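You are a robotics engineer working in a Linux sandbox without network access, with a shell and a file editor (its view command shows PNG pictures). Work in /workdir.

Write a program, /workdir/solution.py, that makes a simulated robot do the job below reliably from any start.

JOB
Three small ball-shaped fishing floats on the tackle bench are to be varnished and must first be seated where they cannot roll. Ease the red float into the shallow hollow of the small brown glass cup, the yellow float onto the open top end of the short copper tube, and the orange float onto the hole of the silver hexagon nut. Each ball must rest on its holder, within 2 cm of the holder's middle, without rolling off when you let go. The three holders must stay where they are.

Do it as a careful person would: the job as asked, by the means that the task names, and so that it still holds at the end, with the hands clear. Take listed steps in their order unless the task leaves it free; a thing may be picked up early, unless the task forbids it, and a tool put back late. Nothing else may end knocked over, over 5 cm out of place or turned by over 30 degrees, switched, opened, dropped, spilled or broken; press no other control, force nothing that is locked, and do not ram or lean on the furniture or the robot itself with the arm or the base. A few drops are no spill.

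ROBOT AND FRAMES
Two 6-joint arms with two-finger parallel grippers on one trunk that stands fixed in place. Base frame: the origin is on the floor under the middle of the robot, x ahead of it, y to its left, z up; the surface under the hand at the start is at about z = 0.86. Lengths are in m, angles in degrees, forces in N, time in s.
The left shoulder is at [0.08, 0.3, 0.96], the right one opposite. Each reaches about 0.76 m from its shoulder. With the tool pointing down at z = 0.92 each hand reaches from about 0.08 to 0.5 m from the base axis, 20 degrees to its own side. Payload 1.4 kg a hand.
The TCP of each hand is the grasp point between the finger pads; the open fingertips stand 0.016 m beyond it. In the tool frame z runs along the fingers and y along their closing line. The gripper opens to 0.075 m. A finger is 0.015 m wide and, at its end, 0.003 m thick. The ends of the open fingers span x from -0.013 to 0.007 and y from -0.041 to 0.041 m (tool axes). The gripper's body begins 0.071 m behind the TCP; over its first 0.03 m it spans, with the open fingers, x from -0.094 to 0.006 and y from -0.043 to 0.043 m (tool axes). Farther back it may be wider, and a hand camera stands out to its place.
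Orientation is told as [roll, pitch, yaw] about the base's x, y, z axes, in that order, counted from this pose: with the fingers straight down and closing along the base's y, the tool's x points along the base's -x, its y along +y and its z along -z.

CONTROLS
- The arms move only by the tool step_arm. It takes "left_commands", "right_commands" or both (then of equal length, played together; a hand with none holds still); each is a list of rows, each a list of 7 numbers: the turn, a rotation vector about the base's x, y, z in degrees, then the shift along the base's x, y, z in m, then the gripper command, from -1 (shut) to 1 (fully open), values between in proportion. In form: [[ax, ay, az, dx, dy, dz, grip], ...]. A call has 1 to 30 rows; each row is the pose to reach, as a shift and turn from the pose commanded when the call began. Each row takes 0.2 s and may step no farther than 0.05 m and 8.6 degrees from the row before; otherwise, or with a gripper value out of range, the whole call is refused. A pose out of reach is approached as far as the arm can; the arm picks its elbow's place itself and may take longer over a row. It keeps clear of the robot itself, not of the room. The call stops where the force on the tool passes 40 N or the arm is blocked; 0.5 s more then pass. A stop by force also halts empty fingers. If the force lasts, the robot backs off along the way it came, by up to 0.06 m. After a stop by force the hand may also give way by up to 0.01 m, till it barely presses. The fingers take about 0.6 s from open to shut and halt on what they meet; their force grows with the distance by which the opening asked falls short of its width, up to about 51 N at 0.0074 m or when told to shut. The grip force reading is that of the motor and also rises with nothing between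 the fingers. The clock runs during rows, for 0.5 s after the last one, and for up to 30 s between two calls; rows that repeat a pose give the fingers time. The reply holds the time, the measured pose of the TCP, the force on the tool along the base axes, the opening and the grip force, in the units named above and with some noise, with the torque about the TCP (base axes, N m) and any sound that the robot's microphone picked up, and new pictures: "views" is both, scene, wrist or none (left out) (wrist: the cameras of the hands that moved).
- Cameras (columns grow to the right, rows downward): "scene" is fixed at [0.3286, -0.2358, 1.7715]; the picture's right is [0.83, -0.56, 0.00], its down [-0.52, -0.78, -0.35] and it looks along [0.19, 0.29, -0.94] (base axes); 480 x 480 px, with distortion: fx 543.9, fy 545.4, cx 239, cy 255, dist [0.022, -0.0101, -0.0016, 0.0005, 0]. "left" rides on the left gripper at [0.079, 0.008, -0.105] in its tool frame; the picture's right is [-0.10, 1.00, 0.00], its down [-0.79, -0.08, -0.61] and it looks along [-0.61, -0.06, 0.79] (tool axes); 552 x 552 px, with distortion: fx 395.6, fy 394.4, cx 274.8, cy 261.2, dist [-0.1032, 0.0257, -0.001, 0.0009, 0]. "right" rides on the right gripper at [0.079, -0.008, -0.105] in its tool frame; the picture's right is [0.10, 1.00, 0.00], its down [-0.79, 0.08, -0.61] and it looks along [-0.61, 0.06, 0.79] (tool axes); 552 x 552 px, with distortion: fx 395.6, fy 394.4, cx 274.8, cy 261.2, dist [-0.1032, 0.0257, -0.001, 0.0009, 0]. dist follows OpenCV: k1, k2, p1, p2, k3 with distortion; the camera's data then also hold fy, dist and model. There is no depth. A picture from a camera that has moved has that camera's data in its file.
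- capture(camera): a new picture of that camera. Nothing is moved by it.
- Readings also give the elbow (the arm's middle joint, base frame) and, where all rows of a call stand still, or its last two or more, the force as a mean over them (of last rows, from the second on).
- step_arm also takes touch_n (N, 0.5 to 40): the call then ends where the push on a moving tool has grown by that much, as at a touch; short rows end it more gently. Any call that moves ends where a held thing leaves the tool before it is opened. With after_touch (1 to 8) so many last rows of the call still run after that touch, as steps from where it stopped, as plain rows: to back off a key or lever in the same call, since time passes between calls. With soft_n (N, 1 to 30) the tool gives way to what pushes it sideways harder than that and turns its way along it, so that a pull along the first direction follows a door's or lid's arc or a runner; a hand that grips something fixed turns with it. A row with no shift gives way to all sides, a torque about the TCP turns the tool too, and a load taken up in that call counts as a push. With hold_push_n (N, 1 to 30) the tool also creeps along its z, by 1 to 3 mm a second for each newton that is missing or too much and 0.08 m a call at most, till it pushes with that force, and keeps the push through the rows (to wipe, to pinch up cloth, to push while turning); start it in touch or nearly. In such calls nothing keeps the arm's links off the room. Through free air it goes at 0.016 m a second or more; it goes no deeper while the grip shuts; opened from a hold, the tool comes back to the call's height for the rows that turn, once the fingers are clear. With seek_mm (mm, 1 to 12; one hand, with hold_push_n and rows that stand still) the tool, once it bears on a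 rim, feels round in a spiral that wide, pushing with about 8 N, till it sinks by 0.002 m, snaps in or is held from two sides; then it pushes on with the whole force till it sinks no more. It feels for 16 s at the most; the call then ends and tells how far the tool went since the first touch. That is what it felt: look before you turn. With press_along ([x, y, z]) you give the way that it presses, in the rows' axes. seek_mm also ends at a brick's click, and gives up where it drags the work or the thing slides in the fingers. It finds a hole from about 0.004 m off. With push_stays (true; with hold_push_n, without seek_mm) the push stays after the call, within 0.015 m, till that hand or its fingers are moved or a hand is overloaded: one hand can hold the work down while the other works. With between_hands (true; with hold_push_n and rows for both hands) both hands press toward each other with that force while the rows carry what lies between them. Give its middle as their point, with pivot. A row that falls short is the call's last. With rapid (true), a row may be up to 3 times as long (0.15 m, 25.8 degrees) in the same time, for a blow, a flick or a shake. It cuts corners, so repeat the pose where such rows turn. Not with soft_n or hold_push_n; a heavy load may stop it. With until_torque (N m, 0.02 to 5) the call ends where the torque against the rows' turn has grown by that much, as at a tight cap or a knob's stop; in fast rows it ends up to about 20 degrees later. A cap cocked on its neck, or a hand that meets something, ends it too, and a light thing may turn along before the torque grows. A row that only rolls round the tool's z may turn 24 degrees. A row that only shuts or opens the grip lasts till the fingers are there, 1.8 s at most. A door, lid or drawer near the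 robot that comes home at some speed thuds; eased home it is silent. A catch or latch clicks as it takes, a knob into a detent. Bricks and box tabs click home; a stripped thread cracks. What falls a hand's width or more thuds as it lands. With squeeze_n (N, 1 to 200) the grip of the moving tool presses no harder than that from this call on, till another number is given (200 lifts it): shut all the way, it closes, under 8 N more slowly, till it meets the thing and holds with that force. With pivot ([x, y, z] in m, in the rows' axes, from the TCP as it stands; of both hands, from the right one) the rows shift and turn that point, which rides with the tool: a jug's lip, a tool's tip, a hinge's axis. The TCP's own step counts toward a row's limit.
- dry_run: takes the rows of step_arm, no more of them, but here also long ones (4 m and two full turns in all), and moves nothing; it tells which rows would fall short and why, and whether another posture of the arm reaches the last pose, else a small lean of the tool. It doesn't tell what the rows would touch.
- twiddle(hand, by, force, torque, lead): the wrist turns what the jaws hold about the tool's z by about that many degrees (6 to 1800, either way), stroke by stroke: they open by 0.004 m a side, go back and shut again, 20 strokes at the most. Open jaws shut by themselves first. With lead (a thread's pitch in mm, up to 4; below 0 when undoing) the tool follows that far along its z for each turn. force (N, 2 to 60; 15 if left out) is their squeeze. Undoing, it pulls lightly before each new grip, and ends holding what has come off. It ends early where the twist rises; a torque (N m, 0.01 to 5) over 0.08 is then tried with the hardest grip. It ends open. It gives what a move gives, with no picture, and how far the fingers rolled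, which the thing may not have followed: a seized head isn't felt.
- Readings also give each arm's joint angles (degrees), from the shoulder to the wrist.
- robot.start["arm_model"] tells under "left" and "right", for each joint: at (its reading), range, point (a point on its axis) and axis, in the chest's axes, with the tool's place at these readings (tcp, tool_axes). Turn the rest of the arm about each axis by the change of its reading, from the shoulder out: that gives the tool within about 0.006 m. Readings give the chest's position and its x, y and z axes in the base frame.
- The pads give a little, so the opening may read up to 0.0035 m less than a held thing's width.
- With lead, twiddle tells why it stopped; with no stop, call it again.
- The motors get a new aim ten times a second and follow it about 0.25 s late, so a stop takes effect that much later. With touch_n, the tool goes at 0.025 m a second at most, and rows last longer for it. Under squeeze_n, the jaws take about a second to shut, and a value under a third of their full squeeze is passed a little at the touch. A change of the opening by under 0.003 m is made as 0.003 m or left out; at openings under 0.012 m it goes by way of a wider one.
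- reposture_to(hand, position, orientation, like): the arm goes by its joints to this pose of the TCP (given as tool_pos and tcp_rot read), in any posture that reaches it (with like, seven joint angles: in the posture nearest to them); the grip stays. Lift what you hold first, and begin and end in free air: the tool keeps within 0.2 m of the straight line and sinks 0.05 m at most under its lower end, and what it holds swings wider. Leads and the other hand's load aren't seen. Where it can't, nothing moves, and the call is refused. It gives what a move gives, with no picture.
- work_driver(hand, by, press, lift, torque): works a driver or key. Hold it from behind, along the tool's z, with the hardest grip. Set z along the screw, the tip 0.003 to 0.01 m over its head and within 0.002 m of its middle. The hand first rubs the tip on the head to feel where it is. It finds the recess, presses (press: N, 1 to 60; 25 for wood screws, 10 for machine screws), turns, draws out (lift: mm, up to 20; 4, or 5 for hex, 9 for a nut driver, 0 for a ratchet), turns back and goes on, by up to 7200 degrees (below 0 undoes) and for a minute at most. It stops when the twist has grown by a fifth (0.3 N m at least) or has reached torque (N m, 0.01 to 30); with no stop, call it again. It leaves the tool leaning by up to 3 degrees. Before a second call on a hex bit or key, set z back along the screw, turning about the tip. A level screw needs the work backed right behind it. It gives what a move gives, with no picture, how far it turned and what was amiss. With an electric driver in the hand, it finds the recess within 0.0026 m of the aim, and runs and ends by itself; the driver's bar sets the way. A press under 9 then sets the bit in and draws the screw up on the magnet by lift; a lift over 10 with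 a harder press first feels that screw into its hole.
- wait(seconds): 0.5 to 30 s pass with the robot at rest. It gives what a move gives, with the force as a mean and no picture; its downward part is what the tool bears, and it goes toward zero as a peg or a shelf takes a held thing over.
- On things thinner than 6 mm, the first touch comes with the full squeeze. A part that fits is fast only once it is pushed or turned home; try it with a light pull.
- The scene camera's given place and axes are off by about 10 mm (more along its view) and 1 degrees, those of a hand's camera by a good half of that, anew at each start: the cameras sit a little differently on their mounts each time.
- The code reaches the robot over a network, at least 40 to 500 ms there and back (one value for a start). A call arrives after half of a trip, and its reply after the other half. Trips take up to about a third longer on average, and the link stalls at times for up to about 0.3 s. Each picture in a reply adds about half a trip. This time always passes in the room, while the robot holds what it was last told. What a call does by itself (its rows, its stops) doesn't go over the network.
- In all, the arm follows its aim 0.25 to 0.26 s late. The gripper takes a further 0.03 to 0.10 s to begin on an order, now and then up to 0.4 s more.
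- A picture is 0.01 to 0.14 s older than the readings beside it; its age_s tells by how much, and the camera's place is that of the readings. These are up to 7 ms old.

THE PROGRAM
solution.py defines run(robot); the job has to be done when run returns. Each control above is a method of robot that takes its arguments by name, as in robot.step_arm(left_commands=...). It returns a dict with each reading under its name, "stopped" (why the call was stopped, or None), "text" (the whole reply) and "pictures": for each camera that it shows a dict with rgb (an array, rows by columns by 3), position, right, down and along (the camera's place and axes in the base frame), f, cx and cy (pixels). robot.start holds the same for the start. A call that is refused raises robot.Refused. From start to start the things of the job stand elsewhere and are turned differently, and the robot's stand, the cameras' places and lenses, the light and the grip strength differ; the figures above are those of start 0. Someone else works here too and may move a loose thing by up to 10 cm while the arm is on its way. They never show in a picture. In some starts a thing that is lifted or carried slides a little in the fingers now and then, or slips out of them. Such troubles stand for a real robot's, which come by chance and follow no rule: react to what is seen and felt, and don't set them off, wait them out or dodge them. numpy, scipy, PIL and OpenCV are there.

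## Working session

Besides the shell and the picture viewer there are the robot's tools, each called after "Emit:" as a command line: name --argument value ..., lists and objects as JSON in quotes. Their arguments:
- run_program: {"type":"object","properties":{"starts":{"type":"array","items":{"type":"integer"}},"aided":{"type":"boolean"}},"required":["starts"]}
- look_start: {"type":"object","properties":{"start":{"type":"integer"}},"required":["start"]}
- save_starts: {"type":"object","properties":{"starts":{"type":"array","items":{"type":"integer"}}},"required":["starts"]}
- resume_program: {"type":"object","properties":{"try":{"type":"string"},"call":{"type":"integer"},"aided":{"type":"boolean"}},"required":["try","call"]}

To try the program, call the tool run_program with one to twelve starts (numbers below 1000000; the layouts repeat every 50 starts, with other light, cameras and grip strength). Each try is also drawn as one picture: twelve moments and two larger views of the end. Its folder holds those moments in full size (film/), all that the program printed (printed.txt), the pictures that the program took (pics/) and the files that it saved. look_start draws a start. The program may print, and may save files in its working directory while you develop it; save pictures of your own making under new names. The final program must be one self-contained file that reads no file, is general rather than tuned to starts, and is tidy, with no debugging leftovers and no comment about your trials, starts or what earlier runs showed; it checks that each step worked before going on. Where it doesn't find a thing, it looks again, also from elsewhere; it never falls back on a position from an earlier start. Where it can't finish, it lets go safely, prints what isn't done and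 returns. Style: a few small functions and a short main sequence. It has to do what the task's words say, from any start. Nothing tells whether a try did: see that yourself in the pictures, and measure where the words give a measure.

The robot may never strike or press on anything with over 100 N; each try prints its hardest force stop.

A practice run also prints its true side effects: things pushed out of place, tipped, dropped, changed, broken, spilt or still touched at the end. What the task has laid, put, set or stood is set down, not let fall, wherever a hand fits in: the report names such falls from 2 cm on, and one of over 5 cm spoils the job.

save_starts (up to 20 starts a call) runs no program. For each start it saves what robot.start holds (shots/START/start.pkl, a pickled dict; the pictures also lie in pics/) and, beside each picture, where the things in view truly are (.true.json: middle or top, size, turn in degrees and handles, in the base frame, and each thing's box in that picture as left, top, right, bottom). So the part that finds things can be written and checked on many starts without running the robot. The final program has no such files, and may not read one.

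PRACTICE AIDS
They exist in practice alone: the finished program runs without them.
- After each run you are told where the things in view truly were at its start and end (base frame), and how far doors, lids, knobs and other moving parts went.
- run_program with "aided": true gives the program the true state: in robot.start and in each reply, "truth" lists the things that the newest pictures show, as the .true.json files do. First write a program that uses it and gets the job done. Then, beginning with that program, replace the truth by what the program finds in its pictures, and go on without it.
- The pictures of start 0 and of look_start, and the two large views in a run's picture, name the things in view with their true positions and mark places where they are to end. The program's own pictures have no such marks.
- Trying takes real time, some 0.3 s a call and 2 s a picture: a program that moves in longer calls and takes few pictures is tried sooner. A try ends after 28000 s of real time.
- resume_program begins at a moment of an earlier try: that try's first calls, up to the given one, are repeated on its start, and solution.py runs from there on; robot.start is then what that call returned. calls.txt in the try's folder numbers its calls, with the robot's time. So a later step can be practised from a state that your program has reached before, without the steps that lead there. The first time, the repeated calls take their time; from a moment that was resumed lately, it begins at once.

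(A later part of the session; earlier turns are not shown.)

Emit:
run_program --starts '[1030,1031,1032,1033,1034,1035,1036,1037,1038,1039]'

```text
start 1030: the program ran to its end; ended at 178 s after 68 calls; force stops 0; side effects: none; picture: runs/049_start1030/film.png
truly, at the start (base frame, m): bobber middle [0.427, 0.039, 0.876], turned -128.0 degrees; copper coupler middle [0.699, 0.149, 0.877], turned -36.0 degrees; bobber middle [0.423, -0.122, 0.876], turned 175.0 degrees; caster cup middle [0.558, -0.056, 0.866], turned 91.0 degrees; bobber middle [0.386, -0.058, 0.876], turned -162.0 degrees; hex nut middle [0.649, -0.144, 0.865], turned -3.0 degrees; reel cloth middle [0.47, -0.36, 0.86], its own corners [[0.563, -0.457, 0.86], [0.556, -0.257, 0.86], [0.377, -0.263, 0.86], [0.384, -0.463, 0.86]], 100% lying open; paint brush middle [0.385, 0.23, 0.868], turned 90.0 degrees; sanding block middle [0.425, 0.45, 0.875], turned 90.0 degrees; varnish tin middle [0.635, -0.31, 0.895], turned 0.0 degrees; right top tackle chest drawer middle [0.614, -0.109, 0.703], slid to 0.0 (shut 0.0, open 0.385); middle top tackle chest drawer middle [0.615, 0.305, 0.702], slid to 0.0 (shut 0.0, open 0.385); dock lamp switch middle [0.75, -0.41, 0.938], turned to -0.0 degrees (shut 0.0, open 50.0); dock lamp middle [0.776, -0.381, 1.0], turned -90.0 degrees; dock sign middle [0.47, -0.73, 0.88], turned -90.0 degrees; battery pack middle [0.82, -0.19, 0.905], turned 0.0 degrees
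truly, at the end (base frame, m): bobber middle [0.701, 0.148, 0.91], turned -105.0 degrees; copper coupler middle [0.699, 0.149, 0.877], turned -36.0 degrees; bobber middle [0.558, -0.055, 0.888], turned 165.0 degrees; caster cup middle [0.558, -0.056, 0.866], turned 91.0 degrees; bobber middle [0.651, -0.142, 0.886], turned -175.0 degrees; sanding block middle [0.425, 0.45, 0.875], turned 90.0 degrees; reel cloth middle [0.47, -0.36, 0.86], its own corners [[0.563, -0.457, 0.86], [0.556, -0.257, 0.86], [0.377, -0.263, 0.86], [0.384, -0.463, 0.86]], 100% lying open; paint brush middle [0.385, 0.23, 0.868], turned 90.0 degrees; dock sign middle [0.47, -0.73, 0.88], turned -90.0 degrees; varnish tin middle [0.635, -0.31, 0.895], turned 0.0 degrees
truly, parts that move: right top tackle chest drawer slides from 0 (shut) to 385 (open) mm: 0 at the start, 0 to 0 on the way, 0 at the end; middle top tackle chest drawer slides from 0 (shut) to 385 (open) mm: 0 at the start, 0 to 0 on the way, 0 at the end; dock lamp switch turns from 0 (shut) to 50 (open) degrees: -0 at the start, -0 to -0 on the way, -0 at the end; spooler crank turns from 0 (shut) to 360 (open) degrees: 0 at the start, 0 to 0 on the way, 0 at the end; charger switch turns from 0 (shut) to 50 (open) degrees: -0 at the start, -0 to -0 on the way, -0 at the end; right second tackle chest drawer slides from 0 (shut) to 385 (open) mm: 0 at the start, 0 to 0 on the way, 0 at the end
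The red float rests on the cup.
The yellow float rests on the tube.
The orange float rests on the nut.

start 1031: the program ran to its end; ended at 185 s after 69 calls; force stops 0; side effects: none; picture: runs/049_start1031/film.png
truly, at the start (base frame, m): bobber middle [0.479, 0.001, 0.876], turned -131.0 degrees; copper coupler middle [0.666, 0.159, 0.877], turned -49.0 degrees; bobber middle [0.522, -0.096, 0.876], turned 47.0 degrees; caster cup middle [0.598, 0.073, 0.866], turned -98.0 degrees; bobber middle [0.468, -0.165, 0.876], turned 157.0 degrees; hex nut middle [0.672, -0.161, 0.865], turned -177.0 degrees; paint brush middle [0.442, 0.23, 0.868], turned 90.0 degrees; reel cloth middle [0.52, -0.36, 0.86], its own corners [[0.613, -0.457, 0.86], [0.606, -0.257, 0.86], [0.427, -0.263, 0.86], [0.434, -0.463, 0.86]], 100% lying open; sanding block middle [0.482, 0.45, 0.875], turned 90.0 degrees; varnish tin middle [0.692, -0.31, 0.895], turned 0.0 degrees; middle top tackle chest drawer middle [0.665, 0.305, 0.702], slid to 0.0 (shut 0.0, open 0.385); spooler crank middle [0.72, 0.366, 0.977], turned to 0.0 degrees (shut 0.0, open 360.0); right top tackle chest drawer middle [0.664, -0.109, 0.703], slid to 0.0 (shut 0.0, open 0.385)
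truly, at the end (base frame, m): bobber middle [0.669, 0.159, 0.91], turned -97.0 degrees; copper coupler middle [0.666, 0.159, 0.877], turned -49.0 degrees; bobber middle [0.601, 0.072, 0.888], turned 65.0 degrees; caster cup middle [0.598, 0.073, 0.866], turned -98.0 degrees; bobber middle [0.674, -0.16, 0.886], turned 152.0 degrees; sanding block middle [0.482, 0.45, 0.875], turned 90.0 degrees; paint brush middle [0.442, 0.23, 0.868], turned 90.0 degrees; reel cloth middle [0.52, -0.36, 0.86], its own corners [[0.613, -0.457, 0.86], [0.606, -0.257, 0.86], [0.427, -0.263, 0.86], [0.434, -0.463, 0.86]], 100% lying open; dock sign middle [0.52, -0.73, 0.88], turned -90.0 degrees; varnish tin middle [0.692, -0.31, 0.895], turned 0.0 degrees; spooler crank middle [0.72, 0.366, 0.977], turned to 0.0 degrees (shut 0.0, open 360.0)
truly, parts that move: middle top tackle chest drawer slides from 0 (shut) to 385 (open) mm: 0 at the start, 0 to 0 on the way, 0 at the end; spooler crank turns from 0 (shut) to 360 (open) degrees: 0 at the start, 0 to 0 on the way, 0 at the end; right top tackle chest drawer slides from 0 (shut) to 385 (open) mm: 0 at the start, 0 to 0 on the way, 0 at the end; charger switch turns from 0 (shut) to 50 (open) degrees: -0 at the start, -0 to -0 on the way, -0 at the end; right second tackle chest drawer slides from 0 (shut) to 385 (open) mm: 0 at the start, 0 to 0 on the way, 0 at the end; dock lamp switch turns from 0 (shut) to 50 (open) degrees: -0 at the start, -0 to -0 on the way, -0 at the end
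The red float rests on the cup.
The yellow float rests on the tube.
The orange float rests on the nut.

start 1032: the program ran to its end; ended at 162 s after 68 calls; force stops 0; side effects: none; picture: runs/049_start1032/film.png
truly, at the start (base frame, m): bobber middle [0.542, 0.028, 0.876], turned 87.0 degrees; copper coupler middle [0.593, 0.164, 0.877], turned -130.0 degrees; bobber middle [0.391, -0.074, 0.876], turned -168.0 degrees; caster cup middle [0.604, 0.087, 0.866], turned 28.0 degrees; bobber middle [0.456, -0.187, 0.876], turned 178.0 degrees; hex nut middle [0.531, -0.239, 0.865], turned 8.0 degrees; reel cloth middle [0.47, -0.36, 0.86], its own corners [[0.563, -0.457, 0.86], [0.556, -0.257, 0.86], [0.377, -0.263, 0.86], [0.384, -0.463, 0.86]], 100% lying open; paint brush middle [0.389, 0.23, 0.868], turned 90.0 degrees; sanding block middle [0.429, 0.45, 0.875], turned 90.0 degrees; varnish tin middle [0.639, -0.31, 0.895], turned 0.0 degrees; right top tackle chest drawer middle [0.614, -0.109, 0.703], slid to 0.0 (shut 0.0, open 0.385); middle top tackle chest drawer middle [0.615, 0.305, 0.702], slid to 0.0 (shut 0.0, open 0.385); dock lamp switch middle [0.754, -0.41, 0.938], turned to -0.0 degrees (shut 0.0, open 50.0); spooler crank middle [0.67, 0.366, 0.977], turned to 0.0 degrees (shut 0.0, open 360.0); dock lamp middle [0.78, -0.381, 1.0], turned -90.0 degrees; dock sign middle [0.47, -0.73, 0.88], turned -90.0 degrees
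truly, at the end (base frame, m): bobber middle [0.594, 0.165, 0.91], turned 102.0 degrees; copper coupler middle [0.593, 0.164, 0.877], turned -129.0 degrees; bobber middle [0.606, 0.085, 0.888], turned -139.0 degrees; caster cup middle [0.604, 0.087, 0.866], turned 28.0 degrees; bobber middle [0.532, -0.239, 0.886], turned 165.0 degrees; hex nut middle [0.531, -0.239, 0.865], turned 8.0 degrees; sanding block middle [0.429, 0.45, 0.875], turned 90.0 degrees; reel cloth middle [0.47, -0.36, 0.86], its own corners [[0.563, -0.457, 0.86], [0.556, -0.257, 0.86], [0.377, -0.263, 0.86], [0.384, -0.463, 0.86]], 100% lying open; paint brush middle [0.389, 0.23, 0.868], turned 90.0 degrees; dock sign middle [0.47, -0.73, 0.88], turned -90.0 degrees; spooler crank middle [0.67, 0.366, 0.977], turned to 0.0 degrees (shut 0.0, open 360.0); varnish tin middle [0.639, -0.31, 0.895], turned 0.0 degrees
truly, parts that move: right top tackle chest drawer slides from 0 (shut) to 385 (open) mm: 0 at the start, 0 to 0 on the way, 0 at the end; middle top tackle chest drawer slides from 0 (shut) to 385 (open) mm: 0 at the start, 0 to 0 on the way, 0 at the end; dock lamp switch turns from 0 (shut) to 50 (open) degrees: -0 at the start, -0 to -0 on the way, -0 at the end; spooler crank turns from 0 (shut) to 360 (open) degrees: 0 at the start, 0 to 0 on the way, 0 at the end; charger switch turns from 0 (shut) to 50 (open) degrees: -0 at the start, -0 to -0 on the way, -0 at the end; right second tackle chest drawer slides from 0 (shut) to 385 (open) mm: 0 at the start, 0 to 0 on the way, 0 at the end; aerator switch turns from 0 (shut) to 50 (open) degrees: -0 at the start, -0 to -0 on the way, -0 at the end
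The red float rests on the cup.
The yellow float rests on the tube.
The orange float rests on the nut.

start 1033: the program ran to its end; ended at 179 s after 71 calls; force stops 0; side effects: none; picture: runs/049_start1033/film.png
truly, at the start (base frame, m): bobber middle [0.436, 0.112, 0.876], turned 78.0 degrees; copper coupler middle [0.544, 0.23, 0.877], turned 171.0 degrees; bobber middle [0.568, 0.019, 0.876], turned 53.0 degrees; caster cup middle [0.663, -0.054, 0.866], turned -30.0 degrees; bobber middle [0.477, -0.078, 0.876], turned 7.0 degrees; hex nut middle [0.521, -0.147, 0.865], turned 173.0 degrees; reel cloth middle [0.47, -0.31, 0.86], its own corners [[0.563, -0.407, 0.86], [0.556, -0.207, 0.86], [0.377, -0.213, 0.86], [0.384, -0.413, 0.86]], 100% lying open; paint brush middle [0.43, 0.314, 0.868], turned 90.0 degrees; sanding block middle [0.47, 0.534, 0.875], turned 90.0 degrees; varnish tin middle [0.68, -0.226, 0.895], turned 0.0 degrees; middle top tackle chest drawer middle [0.615, 0.355, 0.702], slid to 0.0 (shut 0.0, open 0.385); right top tackle chest drawer middle [0.614, -0.059, 0.703], slid to 0.0 (shut 0.0, open 0.385); spooler crank middle [0.67, 0.416, 0.977], turned to 0.0 degrees (shut 0.0, open 360.0); dock lamp switch middle [0.795, -0.326, 0.938], turned to -0.0 degrees (shut 0.0, open 50.0); dock lamp middle [0.821, -0.297, 1.0], turned -90.0 degrees
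truly, at the end (base frame, m): bobber middle [0.546, 0.232, 0.91], turned 108.0 degrees; copper coupler middle [0.544, 0.23, 0.877], turned 171.0 degrees; bobber middle [0.667, -0.051, 0.888], turned 53.0 degrees; caster cup middle [0.663, -0.054, 0.866], turned -30.0 degrees; bobber middle [0.523, -0.144, 0.886], turned -5.0 degrees; paint brush middle [0.43, 0.314, 0.868], turned 90.0 degrees; reel cloth middle [0.47, -0.31, 0.86], its own corners [[0.563, -0.407, 0.86], [0.556, -0.207, 0.86], [0.377, -0.213, 0.86], [0.384, -0.413, 0.86]], 100% lying open; dock sign middle [0.47, -0.68, 0.88], turned -90.0 degrees; spooler crank middle [0.67, 0.416, 0.977], turned to 0.0 degrees (shut 0.0, open 360.0)
truly, parts that move: middle top tackle chest drawer slides from 0 (shut) to 385 (open) mm: 0 at the start, 0 to 0 on the way, 0 at the end; right top tackle chest drawer slides from 0 (shut) to 385 (open) mm: 0 at the start, 0 to 0 on the way, 0 at the end; spooler crank turns from 0 (shut) to 360 (open) degrees: 0 at the start, 0 to 0 on the way, 0 at the end; dock lamp switch turns from 0 (shut) to 50 (open) degrees: -0 at the start, -0 to -0 on the way, -0 at the end; charger switch turns from 0 (shut) to 50 (open) degrees: -0 at the start, -0 to -0 on the way, -0 at the end; right second tackle chest drawer slides from 0 (shut) to 385 (open) mm: 0 at the start, 0 to 0 on the way, 0 at the end; middle second tackle chest drawer slides from 0 (shut) to 385 (open) mm: 0 at the start, 0 to 0 on the way, 0 at the end
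The red float rests on the cup.
The yellow float rests on the tube.
The orange float rests on the nut.

start 1034: the program ran to its end; ended at 167 s after 69 calls; force stops 0; side effects: none; picture: runs/049_start1034/film.png
truly, at the start (base frame, m): bobber middle [0.459, 0.033, 0.876], turned 52.0 degrees; copper coupler middle [0.636, 0.026, 0.877], turned -155.0 degrees; bobber middle [0.407, 0.007, 0.876], turned 178.0 degrees; caster cup middle [0.685, -0.076, 0.866], turned -34.0 degrees; bobber middle [0.46, -0.174, 0.876], turned -175.0 degrees; hex nut middle [0.667, -0.171, 0.865], turned -77.0 degrees; reel cloth middle [0.42, -0.36, 0.86], its own corners [[0.513, -0.457, 0.86], [0.506, -0.257, 0.86], [0.327, -0.263, 0.86], [0.334, -0.463, 0.86]], 100% lying open; paint brush middle [0.451, 0.23, 0.868], turned 90.0 degrees; sanding block middle [0.491, 0.45, 0.875], turned 90.0 degrees; varnish tin middle [0.701, -0.31, 0.895], turned 0.0 degrees; battery pack middle [0.77, -0.19, 0.905], turned 0.0 degrees; aerator switch middle [0.66, -0.625, 0.891], turned to -0.0 degrees (shut 0.0, open 50.0); charger switch middle [0.7, 0.01, 0.879], turned to -0.0 degrees (shut 0.0, open 50.0); battery pack middle [0.82, 0.25, 0.905], turned 0.0 degrees; dock sign middle [0.42, -0.73, 0.88], turned -90.0 degrees; dock lamp switch middle [0.816, -0.41, 0.938], turned to -0.0 degrees (shut 0.0, open 50.0)
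truly, at the end (base frame, m): bobber middle [0.639, 0.025, 0.91], turned 61.0 degrees; copper coupler middle [0.636, 0.026, 0.877], turned -155.0 degrees; bobber middle [0.687, -0.076, 0.888], turned 157.0 degrees; caster cup middle [0.685, -0.076, 0.866], turned -34.0 degrees; bobber middle [0.667, -0.171, 0.886], turned 179.0 degrees; hex nut middle [0.667, -0.171, 0.865], turned -77.0 degrees; reel cloth middle [0.42, -0.36, 0.86], its own corners [[0.513, -0.457, 0.86], [0.506, -0.257, 0.86], [0.327, -0.263, 0.86], [0.334, -0.463, 0.86]], 100% lying open; paint brush middle [0.451, 0.23, 0.868], turned 90.0 degrees; dock sign middle [0.42, -0.73, 0.88], turned -90.0 degrees; aerator switch middle [0.66, -0.625, 0.891], turned to -0.0 degrees (shut 0.0, open 50.0); varnish tin middle [0.701, -0.31, 0.895], turned 0.0 degrees
truly, parts that move: aerator switch turns from 0 (shut) to 50 (open) degrees: -0 at the start, -0 to -0 on the way, -0 at the end; charger switch turns from 0 (shut) to 50 (open) degrees: -0 at the start, -0 to -0 on the way, -0 at the end; dock lamp switch turns from 0 (shut) to 50 (open) degrees: -0 at the start, -0 to -0 on the way, -0 at the end; spooler crank turns from 0 (shut) to 360 (open) degrees: 0 at the start, 0 to 0 on the way, 0 at the end; middle top tackle chest drawer slides from 0 (shut) to 385 (open) mm: 0 at the start, 0 to 0 on the way, 0 at the end; right top tackle chest drawer slides from 0 (shut) to 385 (open) mm: 0 at the start, 0 to 0 on the way, 0 at the end
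The red float rests on the cup.
The yellow float rests on the tube.
The orange float rests on the nut.

start 1035: the program ran to its end; ended at 166 s after 69 calls; force stops 0; side effects: none; picture: runs/049_start1035/film.png
truly, at the start (base frame, m): bobber middle [0.441, 0.016, 0.876], turned -127.0 degrees; copper coupler middle [0.634, 0.139, 0.877], turned -73.0 degrees; bobber middle [0.474, -0.071, 0.876], turned -25.0 degrees; caster cup middle [0.668, -0.068, 0.866], turned -107.0 degrees; bobber middle [0.406, -0.146, 0.876], turned 9.0 degrees; hex nut middle [0.598, -0.11, 0.865], turned 85.0 degrees; reel cloth middle [0.42, -0.36, 0.86], its own corners [[0.513, -0.457, 0.86], [0.506, -0.257, 0.86], [0.327, -0.263, 0.86], [0.334, -0.463, 0.86]], 100% lying open; paint brush middle [0.445, 0.23, 0.868], turned 90.0 degrees; sanding block middle [0.485, 0.45, 0.875], turned 90.0 degrees; middle top tackle chest drawer middle [0.565, 0.305, 0.702], slid to 0.0 (shut 0.0, open 0.385); varnish tin middle [0.695, -0.31, 0.895], turned 0.0 degrees; right top tackle chest drawer middle [0.564, -0.109, 0.703], slid to 0.0 (shut 0.0, open 0.385); battery pack middle [0.77, -0.19, 0.905], turned 0.0 degrees; middle second tackle chest drawer middle [0.565, 0.305, 0.517], slid to 0.0 (shut 0.0, open 0.385); charger switch middle [0.7, 0.01, 0.879], turned to -0.0 degrees (shut 0.0, open 50.0); battery pack middle [0.82, 0.33, 0.905], turned 0.0 degrees
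truly, at the end (base frame, m): bobber middle [0.635, 0.139, 0.91], turned -97.0 degrees; copper coupler middle [0.634, 0.139, 0.877], turned -73.0 degrees; bobber middle [0.671, -0.066, 0.888], turned -33.0 degrees; caster cup middle [0.668, -0.068, 0.866], turned -107.0 degrees; bobber middle [0.599, -0.108, 0.886], turned 3.0 degrees; hex nut middle [0.598, -0.11, 0.865], turned 85.0 degrees; reel cloth middle [0.42, -0.36, 0.86], its own corners [[0.513, -0.457, 0.86], [0.506, -0.257, 0.86], [0.327, -0.263, 0.86], [0.334, -0.463, 0.86]], 100% lying open; paint brush middle [0.445, 0.23, 0.868], turned 90.0 degrees; dock sign middle [0.42, -0.73, 0.88], turned -90.0 degrees; middle top tackle chest drawer middle [0.565, 0.305, 0.702], slid to 0.0 (shut 0.0, open 0.385); aerator switch middle [0.66, -0.625, 0.891], turned to -0.0 degrees (shut 0.0, open 50.0); varnish tin middle [0.695, -0.31, 0.895], turned 0.0 degrees
truly, parts that move: middle top tackle chest drawer slides from 0 (shut) to 385 (open) mm: 0 at the start, 0 to 0 on the way, 0 at the end; right top tackle chest drawer slides from 0 (shut) to 385 (open) mm: 0 at the start, 0 to 0 on the way, 0 at the end; middle second tackle chest drawer slides from 0 (shut) to 385 (open) mm: 0 at the start, 0 to 0 on the way, 0 at the end; charger switch turns from 0 (shut) to 50 (open) degrees: -0 at the start, -0 to -0 on the way, -0 at the end; dock lamp switch turns from 0 (shut) to 50 (open) degrees: -0 at the start, -0 to -0 on the way, -0 at the end; spooler crank turns from 0 (shut) to 360 (open) degrees: 0 at the start, 0 to 0 on the way, 0 at the end; aerator switch turns from 0 (shut) to 50 (open) degrees: -0 at the start, -0 to -0 on the way, -0 at the end; right second tackle chest drawer slides from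 0 (shut) to 385 (open) mm: 0 at the start, 0 to 0 on the way, 0 at the end
The red float rests on the cup.
The yellow float rests on the tube.
The orange float rests on the nut.

start 1036: the program ran to its end; ended at 184 s after 69 calls; force stops 0; side effects: none; picture: runs/049_start1036/film.png
truly, at the start (base frame, m): bobber middle [0.462, -0.008, 0.876], turned 149.0 degrees; copper coupler middle [0.511, 0.206, 0.877], turned -98.0 degrees; bobber middle [0.508, -0.163, 0.876], turned 145.0 degrees; caster cup middle [0.676, 0.12, 0.866], turned 58.0 degrees; bobber middle [0.405, -0.096, 0.876], turned -156.0 degrees; hex nut middle [0.56, -0.076, 0.865], turned -15.0 degrees; reel cloth middle [0.42, -0.36, 0.86], its own corners [[0.513, -0.457, 0.86], [0.506, -0.257, 0.86], [0.327, -0.263, 0.86], [0.334, -0.463, 0.86]], 100% lying open; paint brush middle [0.459, 0.23, 0.868], turned 90.0 degrees; sanding block middle [0.499, 0.45, 0.875], turned 90.0 degrees; spooler crank middle [0.62, 0.366, 0.977], turned to 0.0 degrees (shut 0.0, open 360.0); varnish tin middle [0.709, -0.31, 0.895], turned 0.0 degrees; battery pack middle [0.77, -0.19, 0.905], turned 0.0 degrees; charger switch middle [0.7, 0.01, 0.879], turned to -0.0 degrees (shut 0.0, open 50.0); battery pack middle [0.82, 0.25, 0.905], turned 0.0 degrees; dock sign middle [0.42, -0.73, 0.88], turned -90.0 degrees
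truly, at the end (base frame, m): bobber middle [0.511, 0.207, 0.91], turned 176.0 degrees; copper coupler middle [0.511, 0.206, 0.877], turned -98.0 degrees; bobber middle [0.682, 0.118, 0.888], turned -161.0 degrees; caster cup middle [0.676, 0.12, 0.866], turned 58.0 degrees; bobber middle [0.56, -0.075, 0.886], turned -163.0 degrees; hex nut middle [0.561, -0.075, 0.865], turned -15.0 degrees; reel cloth middle [0.42, -0.36, 0.86], its own corners [[0.513, -0.457, 0.86], [0.506, -0.257, 0.86], [0.327, -0.263, 0.86], [0.334, -0.463, 0.86]], 100% lying open; sanding block middle [0.499, 0.45, 0.875], turned 90.0 degrees; paint brush middle [0.459, 0.23, 0.868], turned 90.0 degrees; spooler crank middle [0.62, 0.366, 0.977], turned to 0.0 degrees (shut 0.0, open 360.0); dock sign middle [0.42, -0.73, 0.88], turned -90.0 degrees; aerator switch middle [0.66, -0.625, 0.891], turned to -0.0 degrees (shut 0.0, open 50.0)
truly, parts that move: spooler crank turns from 0 (shut) to 360 (open) degrees: 0 at the start, 0 to 0 on the way, 0 at the end; charger switch turns from 0 (shut) to 50 (open) degrees: -0 at the start, -0 to -0 on the way, -0 at the end; middle top tackle chest drawer slides from 0 (shut) to 385 (open) mm: 0 at the start, 0 to 0 on the way, 0 at the end; aerator switch turns from 0 (shut) to 50 (open) degrees: -0 at the start, -0 to -0 on the way, -0 at the end; right top tackle chest drawer slides from 0 (shut) to 385 (open) mm: 0 at the start, 0 to 0 on the way, 0 at the end; right second tackle chest drawer slides from 0 (shut) to 385 (open) mm: 0 at the start, 0 to 0 on the way, 0 at the end; dock lamp switch turns from 0 (shut) to 50 (open) degrees: -0 at the start, -0 to -0 on the way, -0 at the end
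The red float rests on the cup.
The yellow float rests on the tube.
The orange float rests on the nut.

start 1037: the program ran to its end; ended at 206 s after 75 calls; force stops 0; side effects: none; picture: runs/049_start1037/film.png
truly, at the start (base frame, m): bobber middle [0.467, 0.061, 0.876], turned 14.0 degrees; copper coupler middle [0.651, 0.166, 0.877], turned 57.0 degrees; bobber middle [0.374, 0.032, 0.876], turned 30.0 degrees; caster cup middle [0.52, -0.032, 0.866], turned -37.0 degrees; bobber middle [0.494, -0.2, 0.876], turned 55.0 degrees; hex nut middle [0.588, -0.035, 0.865], turned 40.0 degrees; reel cloth middle [0.42, -0.36, 0.86], its own corners [[0.513, -0.457, 0.86], [0.506, -0.257, 0.86], [0.327, -0.263, 0.86], [0.334, -0.463, 0.86]], 100% lying open; paint brush middle [0.38, 0.299, 0.868], turned 90.0 degrees; varnish tin middle [0.63, -0.241, 0.895], turned 0.0 degrees; right top tackle chest drawer middle [0.564, -0.109, 0.703], slid to 0.0 (shut 0.0, open 0.385); middle top tackle chest drawer middle [0.565, 0.305, 0.702], slid to 0.0 (shut 0.0, open 0.385); spooler crank middle [0.62, 0.366, 0.977], turned to 0.0 degrees (shut 0.0, open 360.0); dock lamp switch middle [0.745, -0.341, 0.938], turned to -0.0 degrees (shut 0.0, open 50.0); dock lamp middle [0.771, -0.312, 1.0], turned -90.0 degrees; battery pack middle [0.77, -0.19, 0.905], turned 0.0 degrees; charger switch middle [0.7, 0.01, 0.879], turned to -0.0 degrees (shut 0.0, open 50.0)
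truly, at the end (base frame, m): bobber middle [0.65, 0.167, 0.91], turned 42.0 degrees; copper coupler middle [0.651, 0.166, 0.877], turned 57.0 degrees; bobber middle [0.52, -0.033, 0.888], turned 8.0 degrees; caster cup middle [0.52, -0.032, 0.866], turned -37.0 degrees; bobber middle [0.588, -0.036, 0.886], turned 79.0 degrees; paint brush middle [0.38, 0.299, 0.868], turned 90.0 degrees; sanding block middle [0.42, 0.519, 0.875], turned 90.0 degrees; reel cloth middle [0.42, -0.36, 0.86], its own corners [[0.513, -0.457, 0.86], [0.506, -0.257, 0.86], [0.327, -0.263, 0.86], [0.334, -0.463, 0.86]], 100% lying open; spooler crank middle [0.62, 0.366, 0.977], turned to 0.0 degrees (shut 0.0, open 360.0); dock sign middle [0.42, -0.73, 0.88], turned -90.0 degrees; varnish tin middle [0.63, -0.241, 0.895], turned 0.0 degrees; middle top tackle chest drawer middle [0.565, 0.305, 0.702], slid to 0.0 (shut 0.0, open 0.385); aerator switch middle [0.66, -0.625, 0.891], turned to -0.0 degrees (shut 0.0, open 50.0)
truly, parts that move: right top tackle chest drawer slides from 0 (shut) to 385 (open) mm: 0 at the start, 0 to 0 on the way, 0 at the end; middle top tackle chest drawer slides from 0 (shut) to 385 (open) mm: 0 at the start, 0 to 0 on the way, 0 at the end; spooler crank turns from 0 (shut) to 360 (open) degrees: 0 at the start, 0 to 0 on the way, 0 at the end; dock lamp switch turns from 0 (shut) to 50 (open) degrees: -0 at the start, -0 to -0 on the way, -0 at the end; charger switch turns from 0 (shut) to 50 (open) degrees: -0 at the start, -0 to -0 on the way, -0 at the end; aerator switch turns from 0 (shut) to 50 (open) degrees: -0 at the start, -0 to -0 on the way, -0 at the end; right second tackle chest drawer slides from 0 (shut) to 385 (open) mm: 0 at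 the start, 0 to 0 on the way, 0 at the end
Setback: the left hand's camera does not see the red float
The red float rests on the cup.
The yellow float rests on the tube.
The orange float rests on the nut.

start 1038: the program ran to its end; ended at 235 s after 96 calls; force stops 0; side effects: none; picture: runs/049_start1038/film.png
truly, at the start (base frame, m): bobber middle [0.473, 0.068, 0.876], turned 81.0 degrees; copper coupler middle [0.602, 0.204, 0.877], turned -31.0 degrees; bobber middle [0.54, 0.077, 0.876], turned 41.0 degrees; caster cup middle [0.615, -0.069, 0.866], turned -35.0 degrees; bobber middle [0.548, -0.065, 0.876], turned -137.0 degrees; hex nut middle [0.521, -0.163, 0.865], turned -175.0 degrees; paint brush middle [0.467, 0.28, 0.868], turned 90.0 degrees; reel cloth middle [0.47, -0.31, 0.86], its own corners [[0.563, -0.407, 0.86], [0.556, -0.207, 0.86], [0.377, -0.213, 0.86], [0.384, -0.413, 0.86]], 100% lying open; sanding block middle [0.507, 0.5, 0.875], turned 90.0 degrees; middle top tackle chest drawer middle [0.615, 0.355, 0.702], slid to 0.0 (shut 0.0, open 0.385); spooler crank middle [0.67, 0.416, 0.977], turned to 0.0 degrees (shut 0.0, open 360.0); varnish tin middle [0.717, -0.26, 0.895], turned 0.0 degrees; right top tackle chest drawer middle [0.614, -0.059, 0.703], slid to 0.0 (shut 0.0, open 0.385); dock sign middle [0.47, -0.68, 0.88], turned -90.0 degrees; reel spool middle [0.47, 0.69, 0.878], turned -90.0 degrees; charger switch middle [0.75, 0.06, 0.879], turned to -0.0 degrees (shut 0.0, open 50.0)
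truly, at the end (base frame, m): bobber middle [0.601, 0.204, 0.91], turned 99.0 degrees; copper coupler middle [0.602, 0.204, 0.877], turned -31.0 degrees; bobber middle [0.618, -0.068, 0.888], turned 36.0 degrees; caster cup middle [0.615, -0.069, 0.866], turned -35.0 degrees; bobber middle [0.526, -0.164, 0.886], turned -131.0 degrees; reel cloth middle [0.47, -0.31, 0.86], its own corners [[0.563, -0.407, 0.86], [0.556, -0.207, 0.86], [0.377, -0.213, 0.86], [0.384, -0.413, 0.86]], 100% lying open; sanding block middle [0.507, 0.5, 0.875], turned 90.0 degrees; paint brush middle [0.467, 0.28, 0.868], turned 90.0 degrees; dock sign middle [0.47, -0.68, 0.88], turned -90.0 degrees; reel spool middle [0.47, 0.69, 0.878], turned -90.0 degrees; spooler crank middle [0.67, 0.416, 0.977], turned to 0.0 degrees (shut 0.0, open 360.0)
truly, parts that move: middle top tackle chest drawer slides from 0 (shut) to 385 (open) mm: 0 at the start, 0 to 0 on the way, 0 at the end; spooler crank turns from 0 (shut) to 360 (open) degrees: 0 at the start, 0 to 0 on the way, 0 at the end; right top tackle chest drawer slides from 0 (shut) to 385 (open) mm: 0 at the start, 0 to 0 on the way, 0 at the end; charger switch turns from 0 (shut) to 50 (open) degrees: -0 at the start, -0 to -0 on the way, -0 at the end; right second tackle chest drawer slides from 0 (shut) to 385 (open) mm: 0 at the start, 0 to 0 on the way, 0 at the end; dock lamp switch turns from 0 (shut) to 50 (open) degrees: -0 at the start, -0 to -0 on the way, -0 at the end
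Setback: the right hand's camera does not see the nut
The red float rests on the cup.
The yellow float rests on the tube.
The orange float rests on the nut.

start 1039: the program ran to its end; ended at 189 s after 76 calls; force stops 0; side effects: none; picture: runs/049_start1039/film.png
truly, at the start (base frame, m): bobber middle [0.373, 0.17, 0.876], turned 125.0 degrees; copper coupler middle [0.542, 0.16, 0.877], turned 91.0 degrees; bobber middle [0.45, 0.115, 0.876], turned 123.0 degrees; caster cup middle [0.519, 0.017, 0.866], turned 160.0 degrees; bobber middle [0.419, -0.012, 0.876], turned 44.0 degrees; hex nut middle [0.601, -0.109, 0.865], turned -109.0 degrees; reel cloth middle [0.42, -0.26, 0.86], its own corners [[0.513, -0.357, 0.86], [0.506, -0.157, 0.86], [0.327, -0.163, 0.86], [0.334, -0.363, 0.86]], 100% lying open; paint brush middle [0.438, 0.33, 0.868], turned 90.0 degrees; varnish tin middle [0.688, -0.21, 0.895], turned 0.0 degrees; dock sign middle [0.42, -0.63, 0.88], turned -90.0 degrees; aerator switch middle [0.66, -0.525, 0.891], turned to -0.0 degrees (shut 0.0, open 50.0); charger switch middle [0.7, 0.11, 0.879], turned to -0.0 degrees (shut 0.0, open 50.0); dock lamp switch middle [0.803, -0.31, 0.938], turned to -0.0 degrees (shut 0.0, open 50.0); battery pack middle [0.77, -0.09, 0.905], turned 0.0 degrees; dock lamp middle [0.829, -0.281, 1.0], turned -90.0 degrees
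truly, at the end (base frame, m): bobber middle [0.542, 0.159, 0.91], turned 123.0 degrees; copper coupler middle [0.542, 0.16, 0.877], turned 91.0 degrees; bobber middle [0.518, 0.016, 0.888], turned 85.0 degrees; caster cup middle [0.519, 0.017, 0.866], turned 160.0 degrees; bobber middle [0.602, -0.108, 0.886], turned 26.0 degrees; hex nut middle [0.601, -0.109, 0.865], turned -109.0 degrees; paint brush middle [0.438, 0.33, 0.868], turned 90.0 degrees; reel cloth middle [0.42, -0.26, 0.86], its own corners [[0.513, -0.357, 0.86], [0.506, -0.157, 0.86], [0.327, -0.163, 0.86], [0.334, -0.363, 0.86]], 100% lying open; sanding block middle [0.478, 0.55, 0.875], turned 90.0 degrees; dock sign middle [0.42, -0.63, 0.88], turned -90.0 degrees; spooler crank middle [0.62, 0.466, 0.977], turned to 0.0 degrees (shut 0.0, open 360.0); aerator switch middle [0.66, -0.525, 0.891], turned to -0.0 degrees (shut 0.0, open 50.0); middle top tackle chest drawer middle [0.565, 0.405, 0.702], slid to 0.0 (shut 0.0, open 0.385)
truly, parts that move: aerator switch turns from 0 (shut) to 50 (open) degrees: -0 at the start, -0 to -0 on the way, -0 at the end; charger switch turns from 0 (shut) to 50 (open) degrees: -0 at the start, -0 to -0 on the way, -0 at the end; dock lamp switch turns from 0 (shut) to 50 (open) degrees: -0 at the start, -0 to -0 on the way, -0 at the end; spooler crank turns from 0 (shut) to 360 (open) degrees: 0 at the start, 0 to 0 on the way, 0 at the end; middle top tackle chest drawer slides from 0 (shut) to 385 (open) mm: 0 at the start, 0 to 0 on the way, 0 at the end; right top tackle chest drawer slides from 0 (shut) to 385 (open) mm: 0 at the start, 0 to 0 on the way, 0 at the end; right second tackle chest drawer slides from 0 (shut) to 385 (open) mm: 0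 at the start, 0 to 0 on the way, 0 at the end
Setback: the right hand's camera does not see the red float
The red float rests on the cup.
The yellow float rests on the tube.
The orange float rests on the nut.
```

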